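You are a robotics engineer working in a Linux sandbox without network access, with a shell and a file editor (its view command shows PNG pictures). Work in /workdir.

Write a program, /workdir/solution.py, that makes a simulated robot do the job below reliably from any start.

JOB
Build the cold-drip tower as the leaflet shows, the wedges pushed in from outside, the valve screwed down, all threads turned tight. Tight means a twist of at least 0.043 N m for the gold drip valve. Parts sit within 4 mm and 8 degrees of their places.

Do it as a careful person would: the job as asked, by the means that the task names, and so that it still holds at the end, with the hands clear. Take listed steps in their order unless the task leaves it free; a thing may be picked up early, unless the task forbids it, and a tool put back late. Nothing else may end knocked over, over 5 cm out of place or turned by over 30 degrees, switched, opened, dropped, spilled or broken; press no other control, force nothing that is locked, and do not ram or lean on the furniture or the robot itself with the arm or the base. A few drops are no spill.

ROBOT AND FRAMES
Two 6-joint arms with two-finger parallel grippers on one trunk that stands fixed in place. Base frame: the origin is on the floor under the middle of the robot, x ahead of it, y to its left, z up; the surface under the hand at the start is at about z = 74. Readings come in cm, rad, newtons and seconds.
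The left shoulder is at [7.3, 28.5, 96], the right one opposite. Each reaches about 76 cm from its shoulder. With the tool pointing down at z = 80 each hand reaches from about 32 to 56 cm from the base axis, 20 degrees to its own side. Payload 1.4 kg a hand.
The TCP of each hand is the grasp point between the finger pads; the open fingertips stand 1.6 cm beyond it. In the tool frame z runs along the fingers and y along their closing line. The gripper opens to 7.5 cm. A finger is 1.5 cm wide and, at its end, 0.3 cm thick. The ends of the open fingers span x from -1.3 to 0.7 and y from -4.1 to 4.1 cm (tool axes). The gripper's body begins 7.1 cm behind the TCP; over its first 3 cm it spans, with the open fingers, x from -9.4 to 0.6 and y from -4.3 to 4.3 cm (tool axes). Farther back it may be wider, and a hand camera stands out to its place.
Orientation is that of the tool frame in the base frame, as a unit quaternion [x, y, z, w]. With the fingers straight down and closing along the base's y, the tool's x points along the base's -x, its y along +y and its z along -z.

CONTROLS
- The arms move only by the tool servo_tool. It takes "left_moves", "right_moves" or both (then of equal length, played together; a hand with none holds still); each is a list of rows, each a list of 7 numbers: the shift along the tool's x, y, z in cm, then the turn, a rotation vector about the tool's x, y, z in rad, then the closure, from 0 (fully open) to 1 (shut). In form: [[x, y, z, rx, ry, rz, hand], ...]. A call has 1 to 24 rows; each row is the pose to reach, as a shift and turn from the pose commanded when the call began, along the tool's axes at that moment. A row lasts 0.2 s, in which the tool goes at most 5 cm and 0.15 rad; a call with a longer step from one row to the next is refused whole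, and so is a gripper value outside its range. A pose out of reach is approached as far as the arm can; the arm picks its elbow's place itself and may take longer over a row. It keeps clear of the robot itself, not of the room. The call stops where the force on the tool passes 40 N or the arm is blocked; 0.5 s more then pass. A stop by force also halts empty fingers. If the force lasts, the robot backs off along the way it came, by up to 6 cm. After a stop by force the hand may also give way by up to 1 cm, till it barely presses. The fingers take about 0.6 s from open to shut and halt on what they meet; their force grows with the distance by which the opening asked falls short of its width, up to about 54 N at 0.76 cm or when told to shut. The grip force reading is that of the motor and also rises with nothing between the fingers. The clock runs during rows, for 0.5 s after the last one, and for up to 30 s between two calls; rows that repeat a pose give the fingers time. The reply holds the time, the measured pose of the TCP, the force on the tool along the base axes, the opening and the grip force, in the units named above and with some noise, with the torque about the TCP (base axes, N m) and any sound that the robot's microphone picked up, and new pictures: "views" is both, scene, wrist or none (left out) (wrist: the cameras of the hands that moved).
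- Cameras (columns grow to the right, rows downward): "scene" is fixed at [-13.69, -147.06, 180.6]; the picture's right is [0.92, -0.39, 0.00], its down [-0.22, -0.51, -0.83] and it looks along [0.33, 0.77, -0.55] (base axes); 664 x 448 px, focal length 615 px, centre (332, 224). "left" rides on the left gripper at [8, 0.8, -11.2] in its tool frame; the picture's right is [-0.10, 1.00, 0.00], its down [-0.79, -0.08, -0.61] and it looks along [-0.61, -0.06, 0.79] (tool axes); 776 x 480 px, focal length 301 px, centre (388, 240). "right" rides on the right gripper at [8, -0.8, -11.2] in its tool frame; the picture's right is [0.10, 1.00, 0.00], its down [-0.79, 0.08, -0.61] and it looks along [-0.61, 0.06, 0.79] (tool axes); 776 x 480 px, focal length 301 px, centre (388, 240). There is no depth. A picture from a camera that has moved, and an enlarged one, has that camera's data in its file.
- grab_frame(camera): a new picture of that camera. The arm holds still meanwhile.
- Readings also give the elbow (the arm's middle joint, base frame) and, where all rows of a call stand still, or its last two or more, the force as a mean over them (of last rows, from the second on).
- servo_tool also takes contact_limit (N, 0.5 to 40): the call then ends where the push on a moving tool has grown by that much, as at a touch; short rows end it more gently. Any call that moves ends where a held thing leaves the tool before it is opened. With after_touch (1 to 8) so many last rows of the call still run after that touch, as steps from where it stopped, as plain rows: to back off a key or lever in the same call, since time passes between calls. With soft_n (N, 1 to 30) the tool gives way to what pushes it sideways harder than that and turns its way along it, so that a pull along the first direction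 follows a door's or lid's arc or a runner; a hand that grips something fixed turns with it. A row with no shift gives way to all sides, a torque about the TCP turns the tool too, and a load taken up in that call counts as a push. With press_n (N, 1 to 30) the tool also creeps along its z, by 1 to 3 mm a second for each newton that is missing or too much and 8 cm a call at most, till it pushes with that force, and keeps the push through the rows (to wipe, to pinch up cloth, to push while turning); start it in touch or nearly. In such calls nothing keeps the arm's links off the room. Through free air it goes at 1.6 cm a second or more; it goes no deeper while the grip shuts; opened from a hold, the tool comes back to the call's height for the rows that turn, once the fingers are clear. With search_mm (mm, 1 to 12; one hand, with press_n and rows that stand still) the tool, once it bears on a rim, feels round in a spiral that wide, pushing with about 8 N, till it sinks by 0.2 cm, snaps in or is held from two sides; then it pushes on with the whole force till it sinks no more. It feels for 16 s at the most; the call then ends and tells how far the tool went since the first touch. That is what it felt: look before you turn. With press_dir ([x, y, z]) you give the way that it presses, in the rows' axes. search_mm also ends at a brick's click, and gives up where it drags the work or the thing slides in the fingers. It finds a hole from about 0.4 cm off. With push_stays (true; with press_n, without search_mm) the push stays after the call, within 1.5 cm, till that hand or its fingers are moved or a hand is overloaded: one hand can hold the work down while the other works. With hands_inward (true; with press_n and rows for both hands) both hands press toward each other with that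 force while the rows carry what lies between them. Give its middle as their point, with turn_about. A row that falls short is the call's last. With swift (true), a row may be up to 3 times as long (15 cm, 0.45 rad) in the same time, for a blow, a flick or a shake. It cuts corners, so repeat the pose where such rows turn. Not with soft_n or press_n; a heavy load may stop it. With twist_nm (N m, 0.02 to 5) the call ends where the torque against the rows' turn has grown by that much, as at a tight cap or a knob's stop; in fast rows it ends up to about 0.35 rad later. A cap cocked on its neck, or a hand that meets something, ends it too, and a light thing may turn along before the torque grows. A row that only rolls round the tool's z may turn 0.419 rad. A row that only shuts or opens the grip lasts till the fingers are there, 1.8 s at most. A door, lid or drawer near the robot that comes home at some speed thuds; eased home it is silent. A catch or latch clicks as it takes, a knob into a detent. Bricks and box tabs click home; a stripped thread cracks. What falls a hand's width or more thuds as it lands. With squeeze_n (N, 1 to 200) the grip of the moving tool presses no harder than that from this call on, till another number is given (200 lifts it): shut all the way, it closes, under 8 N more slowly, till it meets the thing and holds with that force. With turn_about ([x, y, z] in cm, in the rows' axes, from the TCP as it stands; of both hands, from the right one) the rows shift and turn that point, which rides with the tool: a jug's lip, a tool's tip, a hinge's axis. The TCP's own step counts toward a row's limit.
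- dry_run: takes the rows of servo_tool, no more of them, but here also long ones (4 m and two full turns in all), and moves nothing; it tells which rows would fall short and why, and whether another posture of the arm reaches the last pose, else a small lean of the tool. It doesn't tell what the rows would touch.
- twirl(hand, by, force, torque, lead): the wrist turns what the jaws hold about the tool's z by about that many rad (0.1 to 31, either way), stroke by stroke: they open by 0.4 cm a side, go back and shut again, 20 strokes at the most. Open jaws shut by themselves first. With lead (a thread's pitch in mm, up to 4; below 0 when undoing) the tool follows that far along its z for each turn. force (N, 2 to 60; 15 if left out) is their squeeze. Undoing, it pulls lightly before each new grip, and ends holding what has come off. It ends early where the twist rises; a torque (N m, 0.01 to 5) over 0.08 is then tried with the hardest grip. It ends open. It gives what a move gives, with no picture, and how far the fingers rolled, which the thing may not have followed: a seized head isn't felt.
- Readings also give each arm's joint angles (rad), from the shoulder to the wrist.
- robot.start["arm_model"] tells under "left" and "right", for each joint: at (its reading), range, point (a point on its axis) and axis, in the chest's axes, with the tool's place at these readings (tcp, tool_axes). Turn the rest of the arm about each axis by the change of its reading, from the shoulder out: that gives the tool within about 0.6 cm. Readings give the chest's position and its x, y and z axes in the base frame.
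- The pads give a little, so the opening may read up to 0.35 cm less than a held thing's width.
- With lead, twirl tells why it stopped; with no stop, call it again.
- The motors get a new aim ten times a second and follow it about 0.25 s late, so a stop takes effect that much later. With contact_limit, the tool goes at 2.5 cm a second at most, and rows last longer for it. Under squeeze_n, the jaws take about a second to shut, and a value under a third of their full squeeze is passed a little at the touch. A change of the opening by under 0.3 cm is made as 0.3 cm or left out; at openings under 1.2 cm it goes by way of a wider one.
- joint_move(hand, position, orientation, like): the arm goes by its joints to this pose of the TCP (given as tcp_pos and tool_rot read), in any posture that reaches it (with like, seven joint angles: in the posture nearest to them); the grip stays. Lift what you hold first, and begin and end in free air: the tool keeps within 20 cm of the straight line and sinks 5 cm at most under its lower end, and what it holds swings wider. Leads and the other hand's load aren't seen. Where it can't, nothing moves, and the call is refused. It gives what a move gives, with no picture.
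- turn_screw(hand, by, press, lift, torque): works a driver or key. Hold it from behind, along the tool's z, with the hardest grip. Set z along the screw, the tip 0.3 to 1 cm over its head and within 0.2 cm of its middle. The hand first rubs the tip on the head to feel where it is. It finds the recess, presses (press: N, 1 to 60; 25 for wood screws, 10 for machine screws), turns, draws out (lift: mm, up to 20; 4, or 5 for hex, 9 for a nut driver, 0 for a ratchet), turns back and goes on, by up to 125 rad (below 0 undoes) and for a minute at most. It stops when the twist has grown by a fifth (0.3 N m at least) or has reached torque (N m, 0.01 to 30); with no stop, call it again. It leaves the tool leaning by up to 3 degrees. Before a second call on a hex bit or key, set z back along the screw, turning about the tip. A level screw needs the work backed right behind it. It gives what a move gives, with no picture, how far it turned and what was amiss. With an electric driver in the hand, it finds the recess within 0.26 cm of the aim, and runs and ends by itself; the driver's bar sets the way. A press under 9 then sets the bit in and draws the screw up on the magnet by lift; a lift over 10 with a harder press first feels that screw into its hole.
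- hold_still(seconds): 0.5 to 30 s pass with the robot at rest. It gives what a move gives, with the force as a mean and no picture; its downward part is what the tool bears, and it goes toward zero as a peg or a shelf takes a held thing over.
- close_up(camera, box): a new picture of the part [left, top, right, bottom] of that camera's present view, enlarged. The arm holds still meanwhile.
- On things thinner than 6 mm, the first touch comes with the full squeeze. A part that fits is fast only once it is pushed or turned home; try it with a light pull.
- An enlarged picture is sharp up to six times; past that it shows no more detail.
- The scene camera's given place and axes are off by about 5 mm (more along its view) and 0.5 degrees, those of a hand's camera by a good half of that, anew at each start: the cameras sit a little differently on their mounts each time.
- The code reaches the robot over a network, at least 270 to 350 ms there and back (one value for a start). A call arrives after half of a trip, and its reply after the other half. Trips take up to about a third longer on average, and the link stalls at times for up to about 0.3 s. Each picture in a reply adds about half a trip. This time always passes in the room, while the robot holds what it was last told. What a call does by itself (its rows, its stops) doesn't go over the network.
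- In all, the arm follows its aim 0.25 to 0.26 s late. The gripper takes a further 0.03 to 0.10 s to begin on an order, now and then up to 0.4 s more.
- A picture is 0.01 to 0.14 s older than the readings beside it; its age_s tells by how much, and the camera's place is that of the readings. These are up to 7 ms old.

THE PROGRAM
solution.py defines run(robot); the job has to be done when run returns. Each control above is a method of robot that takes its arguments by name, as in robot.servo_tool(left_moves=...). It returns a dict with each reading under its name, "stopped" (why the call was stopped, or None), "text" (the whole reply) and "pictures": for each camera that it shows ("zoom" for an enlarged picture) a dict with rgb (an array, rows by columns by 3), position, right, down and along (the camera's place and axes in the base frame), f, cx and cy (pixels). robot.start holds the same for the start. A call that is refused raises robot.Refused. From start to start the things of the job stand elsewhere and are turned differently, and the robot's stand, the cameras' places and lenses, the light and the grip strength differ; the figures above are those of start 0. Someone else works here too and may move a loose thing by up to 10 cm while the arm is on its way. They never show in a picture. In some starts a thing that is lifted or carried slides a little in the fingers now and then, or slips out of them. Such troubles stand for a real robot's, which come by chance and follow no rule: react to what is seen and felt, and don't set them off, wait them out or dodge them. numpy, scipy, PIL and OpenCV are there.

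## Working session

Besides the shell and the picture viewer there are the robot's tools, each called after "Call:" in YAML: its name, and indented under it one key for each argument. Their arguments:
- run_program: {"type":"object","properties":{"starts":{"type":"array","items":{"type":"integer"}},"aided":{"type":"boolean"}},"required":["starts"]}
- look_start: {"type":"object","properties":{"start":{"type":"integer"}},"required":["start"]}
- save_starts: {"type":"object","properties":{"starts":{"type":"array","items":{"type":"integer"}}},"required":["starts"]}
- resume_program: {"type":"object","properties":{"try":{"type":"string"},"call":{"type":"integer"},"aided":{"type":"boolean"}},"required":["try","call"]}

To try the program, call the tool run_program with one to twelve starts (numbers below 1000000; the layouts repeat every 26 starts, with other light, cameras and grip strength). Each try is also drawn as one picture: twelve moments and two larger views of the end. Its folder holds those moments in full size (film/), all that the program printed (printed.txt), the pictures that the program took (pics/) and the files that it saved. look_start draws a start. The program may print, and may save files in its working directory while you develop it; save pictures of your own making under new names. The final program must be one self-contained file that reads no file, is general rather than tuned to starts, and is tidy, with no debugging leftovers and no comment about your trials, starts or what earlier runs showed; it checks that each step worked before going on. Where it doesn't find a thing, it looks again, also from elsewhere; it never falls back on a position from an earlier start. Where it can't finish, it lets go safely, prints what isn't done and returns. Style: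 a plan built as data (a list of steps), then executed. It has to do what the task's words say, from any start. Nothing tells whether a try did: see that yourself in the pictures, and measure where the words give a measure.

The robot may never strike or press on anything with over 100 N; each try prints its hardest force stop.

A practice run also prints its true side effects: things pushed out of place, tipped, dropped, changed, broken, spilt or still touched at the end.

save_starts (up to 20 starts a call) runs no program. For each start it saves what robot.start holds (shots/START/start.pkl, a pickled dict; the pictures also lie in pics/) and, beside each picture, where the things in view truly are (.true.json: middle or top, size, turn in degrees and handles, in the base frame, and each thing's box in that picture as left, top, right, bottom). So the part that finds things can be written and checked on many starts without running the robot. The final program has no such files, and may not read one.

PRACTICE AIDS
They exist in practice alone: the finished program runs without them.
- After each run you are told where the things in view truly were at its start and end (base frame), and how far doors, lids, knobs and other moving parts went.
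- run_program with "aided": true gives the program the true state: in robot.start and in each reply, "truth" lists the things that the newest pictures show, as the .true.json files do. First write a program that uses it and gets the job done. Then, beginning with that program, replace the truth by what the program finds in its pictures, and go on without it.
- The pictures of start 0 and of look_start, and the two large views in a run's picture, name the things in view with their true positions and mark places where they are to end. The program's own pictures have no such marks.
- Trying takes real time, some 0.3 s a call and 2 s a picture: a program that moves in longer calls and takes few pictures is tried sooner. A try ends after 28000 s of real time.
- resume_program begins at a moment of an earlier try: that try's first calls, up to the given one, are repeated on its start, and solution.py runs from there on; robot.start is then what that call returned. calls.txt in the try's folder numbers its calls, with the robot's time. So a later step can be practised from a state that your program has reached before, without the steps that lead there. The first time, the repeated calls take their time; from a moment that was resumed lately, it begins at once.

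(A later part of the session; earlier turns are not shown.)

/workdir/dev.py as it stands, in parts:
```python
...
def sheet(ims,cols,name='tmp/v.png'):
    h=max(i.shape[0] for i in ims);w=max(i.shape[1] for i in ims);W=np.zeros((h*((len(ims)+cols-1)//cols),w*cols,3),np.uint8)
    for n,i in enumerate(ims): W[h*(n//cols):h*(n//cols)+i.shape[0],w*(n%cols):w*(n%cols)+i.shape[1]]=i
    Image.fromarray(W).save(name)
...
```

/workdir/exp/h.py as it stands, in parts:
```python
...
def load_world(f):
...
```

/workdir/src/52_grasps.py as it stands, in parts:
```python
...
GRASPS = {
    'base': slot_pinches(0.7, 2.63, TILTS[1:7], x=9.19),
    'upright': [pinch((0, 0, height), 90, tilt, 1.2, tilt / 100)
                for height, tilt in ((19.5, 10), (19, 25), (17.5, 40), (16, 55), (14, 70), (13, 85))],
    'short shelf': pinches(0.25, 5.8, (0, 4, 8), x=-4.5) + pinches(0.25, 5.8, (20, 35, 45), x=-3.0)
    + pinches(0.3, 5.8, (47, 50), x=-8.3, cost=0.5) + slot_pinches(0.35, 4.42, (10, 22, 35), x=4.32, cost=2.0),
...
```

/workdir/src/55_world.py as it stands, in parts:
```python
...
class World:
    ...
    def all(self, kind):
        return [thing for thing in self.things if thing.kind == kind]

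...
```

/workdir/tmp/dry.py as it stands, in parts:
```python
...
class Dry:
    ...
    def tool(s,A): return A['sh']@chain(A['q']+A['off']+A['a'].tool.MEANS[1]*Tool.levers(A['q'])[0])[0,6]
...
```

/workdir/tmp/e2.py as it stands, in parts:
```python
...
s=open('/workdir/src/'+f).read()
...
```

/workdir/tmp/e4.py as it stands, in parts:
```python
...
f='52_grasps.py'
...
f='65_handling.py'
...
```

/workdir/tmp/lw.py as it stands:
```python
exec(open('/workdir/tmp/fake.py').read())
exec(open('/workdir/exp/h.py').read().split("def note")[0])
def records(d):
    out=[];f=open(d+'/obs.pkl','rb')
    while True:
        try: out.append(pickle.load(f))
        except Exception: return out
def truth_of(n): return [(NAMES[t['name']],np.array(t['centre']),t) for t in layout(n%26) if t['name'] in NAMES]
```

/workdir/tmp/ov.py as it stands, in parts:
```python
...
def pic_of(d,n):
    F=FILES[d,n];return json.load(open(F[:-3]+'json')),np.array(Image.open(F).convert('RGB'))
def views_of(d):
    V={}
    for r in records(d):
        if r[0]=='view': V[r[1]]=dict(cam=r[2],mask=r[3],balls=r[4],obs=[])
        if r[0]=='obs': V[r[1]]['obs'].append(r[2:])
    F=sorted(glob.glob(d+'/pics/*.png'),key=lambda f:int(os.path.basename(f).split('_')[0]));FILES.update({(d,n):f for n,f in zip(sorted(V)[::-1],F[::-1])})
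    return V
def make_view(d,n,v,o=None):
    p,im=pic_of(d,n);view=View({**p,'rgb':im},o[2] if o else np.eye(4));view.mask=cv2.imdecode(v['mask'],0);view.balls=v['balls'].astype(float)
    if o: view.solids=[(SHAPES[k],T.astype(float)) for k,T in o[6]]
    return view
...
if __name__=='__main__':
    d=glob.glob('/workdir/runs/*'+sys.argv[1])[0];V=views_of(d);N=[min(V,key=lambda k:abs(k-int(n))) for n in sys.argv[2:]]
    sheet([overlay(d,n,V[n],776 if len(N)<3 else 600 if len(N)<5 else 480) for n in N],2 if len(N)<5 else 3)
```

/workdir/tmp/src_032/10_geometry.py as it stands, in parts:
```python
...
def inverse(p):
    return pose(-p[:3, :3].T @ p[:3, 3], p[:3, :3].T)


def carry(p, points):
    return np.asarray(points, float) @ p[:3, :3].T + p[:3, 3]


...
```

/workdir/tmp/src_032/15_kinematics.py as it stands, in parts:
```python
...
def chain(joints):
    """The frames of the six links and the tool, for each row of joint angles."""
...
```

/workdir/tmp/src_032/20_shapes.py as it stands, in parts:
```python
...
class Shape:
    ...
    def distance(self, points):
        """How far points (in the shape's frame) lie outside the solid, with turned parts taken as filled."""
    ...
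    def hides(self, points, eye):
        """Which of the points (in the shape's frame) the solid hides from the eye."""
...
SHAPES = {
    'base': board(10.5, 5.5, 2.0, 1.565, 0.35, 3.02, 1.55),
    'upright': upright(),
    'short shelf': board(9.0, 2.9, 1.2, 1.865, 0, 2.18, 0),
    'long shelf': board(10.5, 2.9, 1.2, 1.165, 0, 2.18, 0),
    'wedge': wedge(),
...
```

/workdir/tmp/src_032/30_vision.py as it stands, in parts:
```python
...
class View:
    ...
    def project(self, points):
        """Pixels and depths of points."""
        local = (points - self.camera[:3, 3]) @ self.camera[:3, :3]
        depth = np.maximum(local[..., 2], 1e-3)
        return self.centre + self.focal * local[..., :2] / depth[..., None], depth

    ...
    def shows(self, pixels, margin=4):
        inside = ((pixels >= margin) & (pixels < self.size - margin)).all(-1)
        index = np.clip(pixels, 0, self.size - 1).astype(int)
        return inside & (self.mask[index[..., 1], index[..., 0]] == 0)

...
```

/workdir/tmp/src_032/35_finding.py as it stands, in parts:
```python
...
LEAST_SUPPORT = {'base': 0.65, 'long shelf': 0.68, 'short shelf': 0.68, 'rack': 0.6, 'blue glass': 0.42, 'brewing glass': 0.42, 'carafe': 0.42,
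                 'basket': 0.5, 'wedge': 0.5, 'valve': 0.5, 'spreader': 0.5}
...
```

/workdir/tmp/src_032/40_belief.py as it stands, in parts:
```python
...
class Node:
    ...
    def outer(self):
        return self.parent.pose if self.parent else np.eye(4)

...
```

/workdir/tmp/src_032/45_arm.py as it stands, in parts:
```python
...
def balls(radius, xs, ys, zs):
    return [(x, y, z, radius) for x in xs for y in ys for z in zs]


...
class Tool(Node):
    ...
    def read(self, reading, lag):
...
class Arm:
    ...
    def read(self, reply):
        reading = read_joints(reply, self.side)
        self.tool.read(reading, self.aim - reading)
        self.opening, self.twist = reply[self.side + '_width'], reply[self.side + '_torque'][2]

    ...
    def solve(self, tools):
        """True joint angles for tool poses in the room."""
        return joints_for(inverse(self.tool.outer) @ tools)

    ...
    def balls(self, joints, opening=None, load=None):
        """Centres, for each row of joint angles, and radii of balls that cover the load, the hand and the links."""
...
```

View /workdir/tmp/v.png

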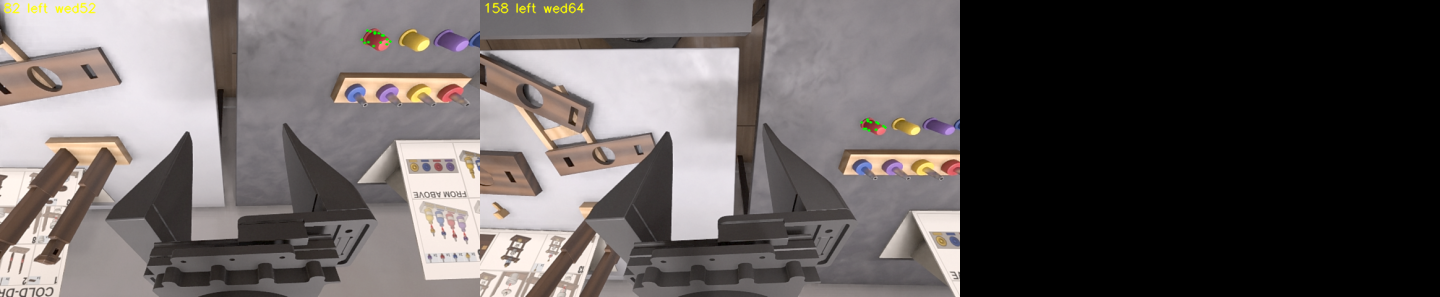

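```bash
cd /workdir && cat > tmp/q9.py <<'E'
exec(open('/workdir/tmp/ov.py').read().split("if __name__")[0])
import collections
R=collections.defaultdict(list)
for d in sorted(glob.glob('/workdir/runs/033_*')):
    last=int(os.path.basename(sorted(glob.glob(d+'/w_*'))[0])[2:6]);B=collections.defaultdict(list);s=int(d.split('start')[1])
    T=[(k,np.array(c)) for k,c,t in truth_of(s)]
    for r in records(d):
        if r[0]=='obs' and r[1]<=last and r[3] and r[6][4]>.4:
            m=carry(r[5],SHAPES[r[2]].middle);real=[i for i,(k,c) in enumerate(T) if k==r[2] and np.linalg.norm(c[:2]-m[:2])<3]
            B[r[2],real[0] if real else (None if r[2] not in GRASPS else tuple((m[:2]/4).round()*4))].append(r[6][2])
    for (k,i),v in B.items():
        if isinstance(i,tuple): print('false?',s,k,i,np.round(v,2))
        else: R[k].append(int(100*max(v)))
for k,v in R.items(): print(k,LEAST_SUPPORT.get(k,.55),sorted(v))
E
python3 tmp/q9.py; for s in 8 17; do echo == $s;  grep -v "steer\|searched\|SNAP" runs/033_start$s/log.txt | grep -B7 -A3 -m2 "TROUBLE" | cut -c1-200; done
```

```text
false? 10 long shelf (np.float64(40.0), np.float64(24.0)) [0.84]
false? 3 wedge (np.float64(32.0), np.float64(68.0)) [0.53 0.64]
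stand 0.55 [93, 95, 95, 96, 97, 98, 98, 99, 100]
dish 0.55 [66, 84, 92, 95, 95, 95, 96, 100]
basket 0.5 [71, 72, 85, 87, 87, 89, 89, 89, 93]
lid 0.55 [71, 76, 78, 85, 88, 89, 89, 91, 94]
wedge 0.5 [77, 78, 80, 83, 88, 90, 90, 91, 94, 94, 95, 96, 98, 98, 100]
spreader 0.5 [77, 80, 80, 81, 83, 89, 91, 92, 94]
collar 0.55 [84, 85, 94, 95, 95, 95, 96, 96, 98]
upright 0.55 [90, 94, 94, 94, 94, 95, 95, 95, 96, 96, 96, 96, 96, 97, 97, 98, 98, 99, 99, 100]
rack 0.6 [97, 98, 99, 99, 100, 100, 100, 100, 100, 100]
long shelf 0.68 [90, 94, 95, 96, 96, 97, 97, 98, 99, 100]
leaflet 0.55 [55, 94, 100, 100, 100]
rest 0.55 [78, 91, 94, 95, 97, 97, 98, 99, 100]
base 0.65 [90, 96, 97, 97, 98, 98, 98, 99, 99]
short shelf 0.68 [80, 87, 91, 93, 94, 96, 97, 100]
valve 0.5 [77, 84, 85, 86, 89, 90, 93]
blue glass 0.42 [52, 58, 68, 69, 70, 71, 74, 81]
carafe 0.42 [55, 74, 83, 83, 85, 86, 87]
brewing glass 0.42 [43, 46, 47, 55, 57, 61, 62, 63]
== 8
 191  275.2   DROP wedge True gate 0.3 out 0.07 [1.3 0.5]  r:wed100
 194  280.3   check [ 1.   1.2 -0.3  5.8 -6.9  8. ]  r:wed95
 194  280.3 PICK dish right cost 0.57 tilt 30 [35.88 -5.07 74.74]
 207  303.4   held [-1.13  0.05 -0.28 -4.17 -3.24  0.5 ] w 5.63
 207  303.4 PLACE the table
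 212  312.2   cams [[30.0, -25.0, 89.0]]
 220  326.1   DROP dish True gate 0.3 out 0.07 [ 0.7 -2.2]  r:dis40! r:dis41! r:dis39!
 223  331.0 TROUBLE the dish is not to be seen in its place
 223  331.0   check [ 0.  -1.6 -0.6 -3.2 -4.9 -2.1]  r:dis45! r:dis44! r:dis44!
 246  342.5 PICK base left cost 0.55 tilt 38 [60.17  5.73 75.  ]
 262  386.5   held [ 0.56 -0.25  0.61  1.32  4.1  -2.71] w 2.62
--
 998 1479.9   DROP long shelf False gate 3.1 out 3.82 [-1.2  0.7] 61 r:upr- r:lon85 r:upr- r:upr91 r:lon91
1048 1528.1   DROP long shelf False gate 3.1 out 3.81 [-2.9  1.8] 63 r:upr- r:lon85 r:upr- r:upr97 r:lon91
1098 1575.8   DROP long shelf False gate 3.1 out 3.5 [ 3. -2.] 95 r:upr- r:lon84 r:upr- r:upr91 r:lon91
1138 1613.6   DROP long shelf True gate 3.1 out 2.85 [ 0.7 -1.3] 82 r:upr- r:lon86 r:upr- r:upr93 r:lon92
1184 1660.1   DROP long shelf False gate 3.1 out 3.07 [ 0.6 -0.6] 98 r:upr- r:lon87 r:upr- r:upr97 r:lon92
1234 1706.7   DROP long shelf False gate 3.1 out 3.16 [ 0.3 -1.4] 00 r:upr- r:lon86 r:upr- r:upr95 r:lon92
1259 1730.0   DROP long shelf False gate 3.1 out 3.11 [ 0.6 -0.6] 00 r:upr- r:lon85 r:upr- r:upr99 r:lon92
1259 1730.0 TROUBLE the long shelf does not go into its place
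1262 1739.4 PLACE long shelf
1272 1741.6   cams [[27.0, -2.0, 102.0], [54.0, -22.0, 116.0]]
1322 1793.7   DROP long shelf True gate 3.1 out 2.9 [ 0.7 -1.1] 91 r:upr- r:lon90 r:upr- r:upr90 r:lon92
== 17
1164 1688.0 PLACE second wedge
1178 1717.2   cams [[35.0, 19.0, 109.0], [50.0, -12.0, 111.0]]
1293 1858.6   check [ -0.3 -10.2   0.6   4.9   6.5 -24.9] :wed87 r:lon93 r:upr74 r:wed66
1294 1861.2 STEP press the second wedge home
1310 1894.5   check [  1.2  -0.4   0.4   9.6  28.7 -19.3]  l:lon94 l:upr82 l:wed91
1311 1896.6 STEP blue glass
1311 1896.6 PICK blue glass right cost 0.22 tilt 30 [ 43.53 -24.95  77.75]
1316 1905.7 TROUBLE the blue glass is not where it was
1646 2274.8 TROUBLE the blue glass is not to be seen
1973 2635.0 TROUBLE the blue glass is not to be seen
2300 2993.8 TROUBLE the blue glass is not to be seen
2628 3354.8 TROUBLE the blue glass is not to be seen
```

```bash
cd /workdir && grep -v "steer\|searched\|SNAP\|DROP\|cams\|held\|check" runs/033_start17/log.txt | sed -n '/STEP set/,/TROUBLE/p' | cut -c1-110 | grep -v STEP; python3 - <<'E'
from PIL import Image
import glob
F=sorted(glob.glob('/workdir/runs/033_start17/film/*'))
print([f.split('/')[-1] for f in F])
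E
```

```text
 446  521.1 PICK base right cost 0.62 tilt 10 [ 38.31 -11.37  75.  ]
 459  547.1 PLACE the table
 474  572.7 PICK upright left cost 0.67 tilt 40 [62.33 22.61 86.3 ]
 489  601.0 PLACE first upright
 527  658.9 PICK upright left cost 0.59 tilt 40 [63.25 31.59 86.29]
 546  693.6 PLACE second upright
 576  736.9 PICK dish right cost 1.96 tilt 15 [ 38.58 -41.09  74.74]
 600  776.5 PLACE dish
 653  861.9 PICK carafe right cost 1.43 tilt 15 [ 28.58 -41.36  77.1 ]
 669  890.3 PLACE carafe
 705  954.7 PICK collar right cost 2.28 tilt 30 [ 64.99 -43.32  74.95]
 725  988.7 PLACE collar
 774 1066.7 PICK short shelf left cost 4.22 tilt 50 [24.43  7.   75.24]
 791 1101.6 PLACE short shelf
 878 1201.5 PICK brewing glass right cost 2.1 tilt 20 [ 28.92 -25.75  76.66]
 891 1224.3 PLACE brewing glass
 921 1279.9 PICK basket right cost 0.59 tilt 30 [ 52.99 -25.04  76.35]
 936 1307.9 PLACE basket
 978 1373.7 PICK spreader right cost 1.81 tilt 30 [ 39.62 -51.83  75.  ]
 995 1409.7 PLACE spreader
1019 1447.1 PICK long shelf left cost 0.91 tilt 30 [45.17 30.67 74.6 ]
1036 1476.9 PLACE long shelf
1079 1540.0 PICK wedge right cost 1.35 tilt 38 [44.16  8.19 74.88]
1096 1577.1 PLACE first wedge
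1151 1665.4 PICK wedge left cost 1.25 tilt 30 [35.68 11.21 74.87]
1164 1688.0 PLACE second wedge
1311 1896.6 PICK blue glass right cost 0.22 tilt 30 [ 43.53 -24.95  77.75]
1316 1905.7 TROUBLE the blue glass is not where it was
['00_0s.png', '01_81s.png', '02_300s.png', '03_582s.png', '04_895s.png', '05_1682s.png', '06_1941s.png', '07_2288s.png', '08_2421s.png', '09_2771s.png', '10_3141s.png', '11_3375s.png']
```

View /workdir/runs/033_start17/film.png

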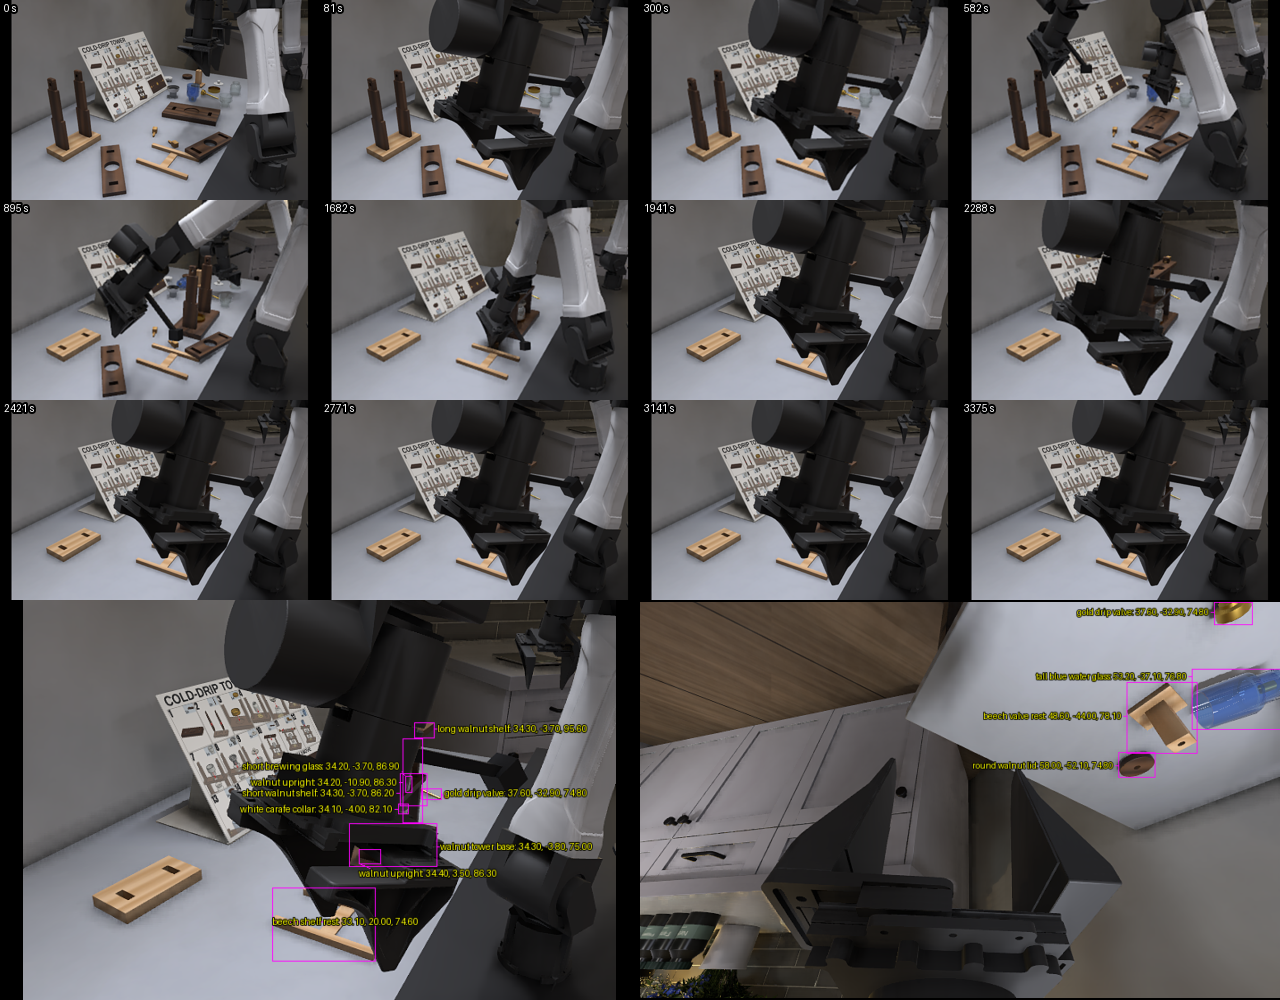

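```bash
cd /workdir && cat > tmp/q10.py <<'E'
exec(open('/workdir/tmp/ov.py').read().split("if __name__")[0])
d=glob.glob('/workdir/runs/*'+sys.argv[1])[0];V=views_of(d);spot=np.array(eval(sys.argv[2]),float);n0,n1=int(sys.argv[3]),int(sys.argv[4]);ims=[]
for n in sorted(V):
    if n0<=n<=n1 and V[n]['obs']:
        v=make_view(d,n,V[n],V[n]['obs'][-1]);px,dep=v.project(spot[None])
        if dep[0]>3 and v.shows(px,10)[0] and not any(s.hides(carry(inverse(T),spot[None]),carry(inverse(T),v.camera[:3,3]))[0] for s,T in v.solids if np.linalg.norm(T[:2,3]-spot[:2])>4):
            h=int(min(11*v.focal/dep[0],400));c=cv2.resize(cv2.getRectSubPix(v.rgb,(2*h,2*h),tuple(px[0].tolist())),(200,200));cv2.putText(c,'%d %s'%(n,V[n]['cam']),(3,14),0,.5,(255,0,0),2);ims.append(c)
print(len(ims));sheet([ims[i] for i in np.unique(np.linspace(0,len(ims)-1,16).astype(int))],8)
E
python3 tmp/q10.py 033_start17 "(43.6,-24.9,77)" 570 1320; grep "!!" runs/033_start17/log.txt | head
```

```text
75
```

View /workdir/tmp/v.png

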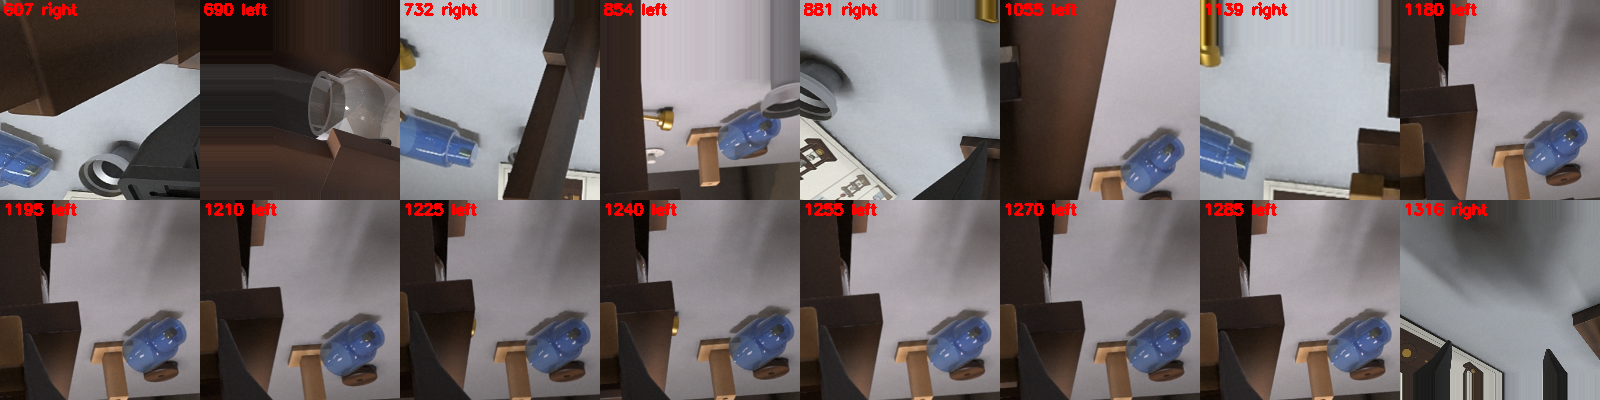

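```bash
cd /workdir && cat > tmp/q11.py <<'E'
"""q11.py RUN snapshot kind n0 n1: least gaps of the arms to a thing at the ends of the calls"""
exec(open('/workdir/tmp/lw.py').read())
d=glob.glob('/workdir/runs/*'+sys.argv[1])[0];w=load_world(sorted(glob.glob(d+'/w_*'))[int(sys.argv[2])]);t=w.all(sys.argv[3])[0];prev={}
for r in records(d):
    if r[0]=='call' and int(sys.argv[4])<=r[1]<=int(sys.argv[5]):
        for a,p in zip(w.arms,r[6]):
            J=a.solve(p);P=prev.get(a.side,J);prev[a.side]=J
            if np.abs(J-P).max()>.01:
                c,rad=a.balls(np.linspace(P,J,12),r[4][a.side+'_width']);g=np.array([t.shape.distance(carry(inverse(t.pose),x))-rad for x in c]);i,j=np.unravel_index(g.argmin(),g.shape)
                if g.min()<3.5: print(r[1],a.side,'gap %.1f at %d/11'%(g.min(),i),'ball',carry(inverse(a.tool.outer@chain(np.linspace(P,J,12)[i])[0,6]),c[i,j]).round(1),rad[j].round(1),'tcp',p[:3,3].round(1),'F',r[4][a.side+'_force'],'dq',np.round(J-P,2))
E
python3 tmp/q11.py 033_start17 3 "blue glass" 446 607; python3 tmp/q10.py 033_start17 "(43.6,-24.9,77)" 446 607
```

```text
472 right gap 3.3 at 0/11 ball [-8.4 -3.2 -5.9] 1.5 tcp [ 33.2 -15.3  80.5] F [1.7, -1.1, -3.8] dq [ 0.01 -0.12 -0.02  0.14 -0.   -0.01]
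584 right gap 2.7 at 11/11 ball [-8.5  0.  -7.4] 1.2 tcp [ 39.  -40.5  79.1] F [-0.6, -0.1, 6.8] dq [-0.02  0.04  0.04 -0.1  -0.02  0.02]
590 right gap 2.4 at 11/11 ball [-8.3  0.  -9.5] 1.5 tcp [ 38.4 -41.1  76.1] F [-1.0, -0.1, 3.1] dq [-0.02  0.07  0.03 -0.1   0.    0.02]
592 right gap 2.0 at 11/11 ball [-8.3  0.  -9.5] 1.5 tcp [ 38.5 -40.7  76.1] F [4.4, -0.8, -3.3] dq [ 0.01  0.   -0.    0.   -0.   -0.  ]
599 right gap 2.0 at 0/11 ball [-8.3  0.  -9.5] 1.5 tcp [ 38.4 -40.7  79.2] F [0.1, -0.7, -4.7] dq [ 0.   -0.09 -0.01  0.1   0.   -0.  ]
604 right gap 2.4 at 1/11 ball [-8.4  4.4 -5.9] 1.5 tcp [ 43.5 -14.1 105.5] F [-0.5, -1.0, -4.5] dq [ 0.44 -0.11 -1.03  0.75  0.29 -1.56]
9
```

View /workdir/tmp/v.png

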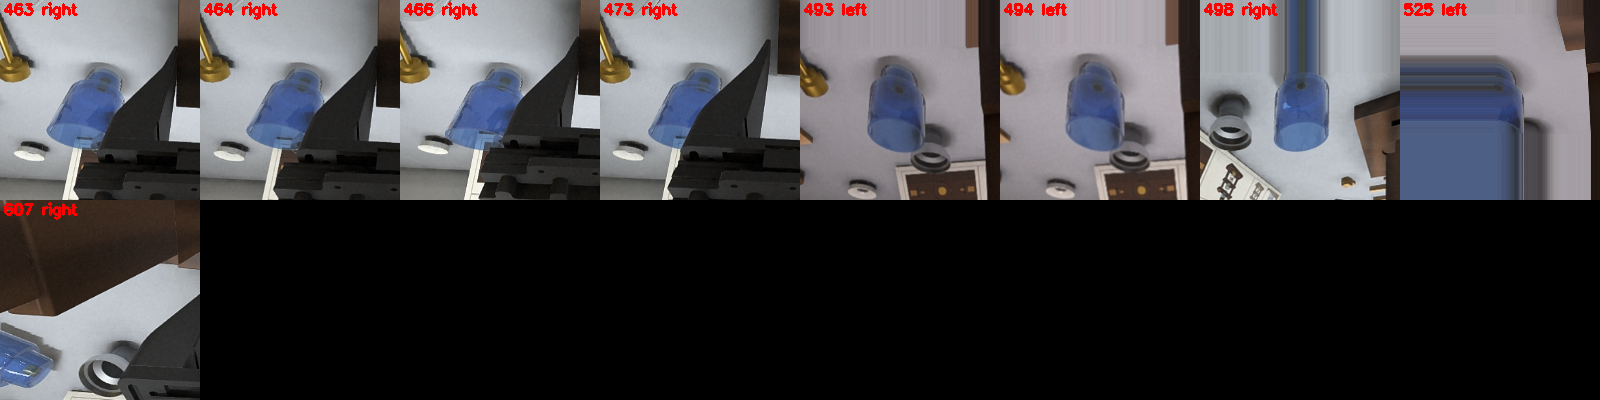

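```bash
cd /workdir && sed -n '/STEP dish/,/cams/p' runs/033_start17/log.txt | cut -c1-180; cat > tmp/q12.py <<'E'
"""q12.py RUN n...: raw pictures"""
exec(open('/workdir/tmp/ov.py').read().split("if __name__")[0])
d=glob.glob('/workdir/runs/*'+sys.argv[1])[0];V=views_of(d);ims=[]
N=[n for n in sorted(V) if int(sys.argv[2])<=n<=int(sys.argv[3])];print([(n,V[n]['cam'],int(pic_of(d,n)[0]['f'])) for n in N])
for i in np.unique(np.linspace(0,len(N)-1,int(sys.argv[4])).astype(int)):
    im=cv2.resize(pic_of(d,N[i])[1],(388,240));cv2.putText(im,'%d %s'%(N[i],V[N[i]]['cam']),(3,14),0,.5,(255,0,0),2);ims.append(im)
sheet(ims,4)
E
python3 tmp/q12.py 033_start17 574 607 12
```

```text
 576  736.9 STEP dish
 576  736.9 PICK dish right cost 1.96 tilt 15 [ 38.58 -41.09  74.74]
 583  749.3   steer r tool z7.03 [-0.7 -1.   0.8] [-11  -7  -2] x0.4 F [1.1, 1.1, 2.7] w 7.33  r:sta99 r:val76 r:col78 r:lid78 r:spr- r:dis100 r:dis99
 585  752.7   steer r tool z5.08 [-1.7  2.3 -6.7] [8 8 5] x2.7 F [-0.6, -0.1, 6.8] w 7.31  r:dis96
 587  755.8   steer r tool z5.05 [-1.6  1.9 -6.4] [5 7 5] x2.6 F [-2.2, 0.5, 8.1] w 7.31  r:dis96
 589  758.8   steer r tool z4.96 [-2.1  2.5 -5.6] [0 8 4] x2.2 F [-2.7, 1.1, 8.4] w 7.31  r:dis96
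 591  762.3   steer r tool z2.05 [3.2 4.3 2.3] [ 1 -6  5] x2.7 F [-1.0, -0.1, 3.1] w 7.33  r:dis93
 593  765.1   steer r tool z2.07 [ 1.7 -0.3  2.1] [ 2 -5 -3] x1.3 F [4.4, -0.8, -3.3] w 7.33  r:dis94
 595  768.0   steer r tool z2.07 [ 1.7 -0.3  2.2] [ 2 -5 -4] x1.3 F [4.1, -0.7, -3.5] w 7.33  r:dis93
 597  770.8   steer r tool z2.09 [ 1.5 -0.4  1.9] [ 2 -4 -4] x1.2 F [4.6, -0.3, -4.5] w 7.33  r:dis94
 600  776.5   held [ 0.68  0.05 -2.07  0.82 -3.48  2.53] w 5.7
 600  776.5 PLACE dish
 613  806.2   cams [[32.0, -6.0, 101.0], [25.0, 20.0, 85.0]]
[(574, 'left', 1202), (575, 'right', 1192), (580, 'right', 300), (581, 'right', 829), (583, 'right', 759), (585, 'right', 728), (587, 'right', 728), (589, 'right', 724), (591, 'right', 647), (593, 'right', 624), (595, 'right', 627), (597, 'right', 625), (600, 'right', 981), (606, 'right', 980), (607, 'right', 300)]
```

View /workdir/tmp/v.png

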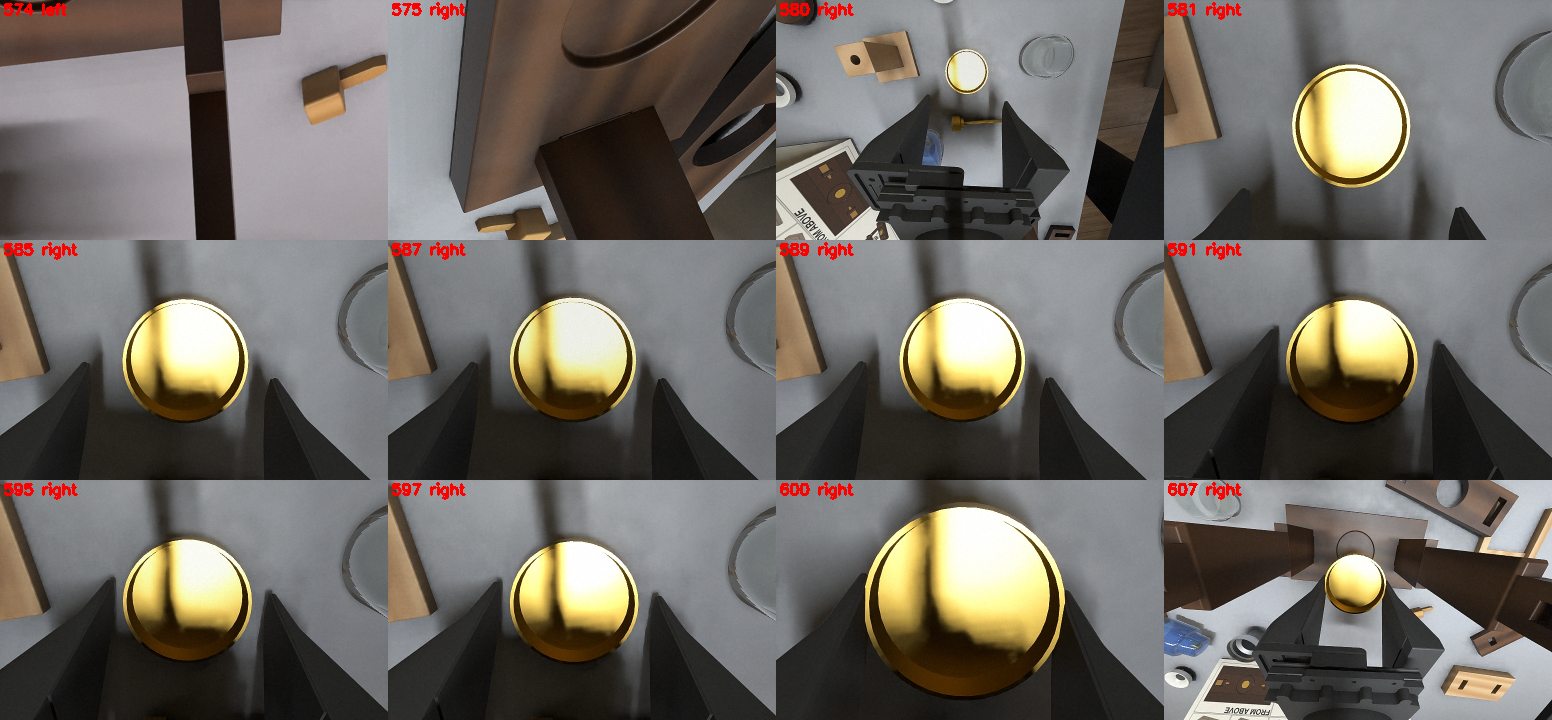

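```bash
cd /workdir && cat > tmp/q13.py <<'E'
exec(open('/workdir/tmp/lw.py').read())
np.set_printoptions(suppress=True,linewidth=200,precision=1)
d='/workdir/runs/033_start17';w=load_world(sorted(glob.glob(d+'/w_*'))[5]);a=w.right
for r in records(d):
    if r[0]=='call' and r[1] in (582,584,586,588,590):
        p=r[6][1];print(r[1],p[:3,3],r[4]['right_force'],r[4]['right_torque'],'axes',np.round(p[:3,:3].T,2).tolist())
        c,rad=a.balls(a.solve(p),7.3)
        for t in w.things:
            g=t.shape.distance(carry(inverse(t.pose),c[0]))-rad
            if g.min()<5 and t.kind!='dish':
                print('   ',t.kind,'gap %.1f'%g.min(),'ball',carry(inverse(p),c[0,g.argmin()]))
                if r[1]==584 and t.kind=='blue glass': print(carry(inverse(p)@t.pose,np.array([(2.8*np.cos(x),2.8*np.sin(x),7.5) for x in np.arange(8)*np.pi/4])).T)
E
python3 tmp/q13.py; python3 -c "
from PIL import Image
a=Image.open('/workdir/runs/033_start17/film/01_81s.png');print(a.size);a.crop((200,150,664,448)).resize((1160,745)).point(lambda v:min(255,int(255*(v/255)**.5))).save('/workdir/tmp/v.png')"
```

```text
582 [ 39.1 -39.4  81.1] [1.1, 1.1, 2.7] [0.1, 0.04, -0.1] axes [[-0.25, -0.94, 0.25], [-0.97, 0.26, 0.01], [-0.07, -0.24, -0.97]]
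    stand gap 4.3 ball [-0.1 -4.4 -2.7]
    blue glass gap 3.8 ball [-8.8 -4.8 -5.9]
    carafe gap 4.8 ball [0.4 3.9 1.4]
584 [ 39.  -40.5  79.1] [-0.6, -0.1, 6.8] [0.41, -0.19, 0.04] axes [[-0.26, -0.93, 0.27], [-0.96, 0.27, -0.01], [-0.06, -0.26, -0.96]]
    valve gap 4.9 ball [-3.1 -4.2 -1.7]
    stand gap 3.3 ball [-0.3 -4.6 -3.9]
    blue glass gap 2.7 ball [-8.5 -0.  -7.4]
[[-15.5 -17.2 -17.4 -16.1 -14.1 -12.5 -12.2 -13.5]
 [ -2.9  -1.5   0.6   2.3   2.5   1.2  -0.9  -2.6]
 [ -6.7  -7.2  -7.3  -7.   -6.4  -5.9  -5.8  -6.2]]
    carafe gap 4.3 ball [ 0.4  3.9 -0. ]
586 [ 39.  -40.5  79.1] [-2.2, 0.5, 8.1] [0.29, -0.32, 0.04] axes [[-0.26, -0.93, 0.26], [-0.96, 0.27, -0.01], [-0.06, -0.26, -0.96]]
    valve gap 4.9 ball [-3.1 -4.2 -1.7]
    stand gap 3.3 ball [-0.3 -4.6 -3.9]
    blue glass gap 2.7 ball [-8.5 -0.  -7.4]
    carafe gap 4.3 ball [0.4 3.9 0. ]
588 [ 39.  -40.5  79. ] [-2.7, 1.1, 8.4] [0.4, -0.32, 0.02] axes [[-0.26, -0.93, 0.26], [-0.96, 0.26, -0.01], [-0.06, -0.25, -0.97]]
    valve gap 4.8 ball [-3.1 -4.2 -1.7]
    stand gap 3.2 ball [-0.3 -4.6 -3.9]
    blue glass gap 2.7 ball [-8.5 -0.  -7.4]
    carafe gap 4.2 ball [ 0.4  3.9 -0. ]
590 [ 38.4 -41.1  76.1] [-1.0, -0.1, 3.1] [0.08, 0.02, -0.08] axes [[-0.26, -0.93, 0.26], [-0.96, 0.27, 0.0], [-0.07, -0.25, -0.97]]
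    valve gap 2.9 ball [-4.9 -4.6 -3.9]
    brewing glass gap 4.2 ball [-8.4  5.1 -5.9]
    stand gap 3.1 ball [-1.8 -3.9 -0. ]
    blue glass gap 2.4 ball [-8.3 -0.  -9.5]
    carafe gap 3.0 ball [-0.1  4.4 -2.7]
(640, 400)
```

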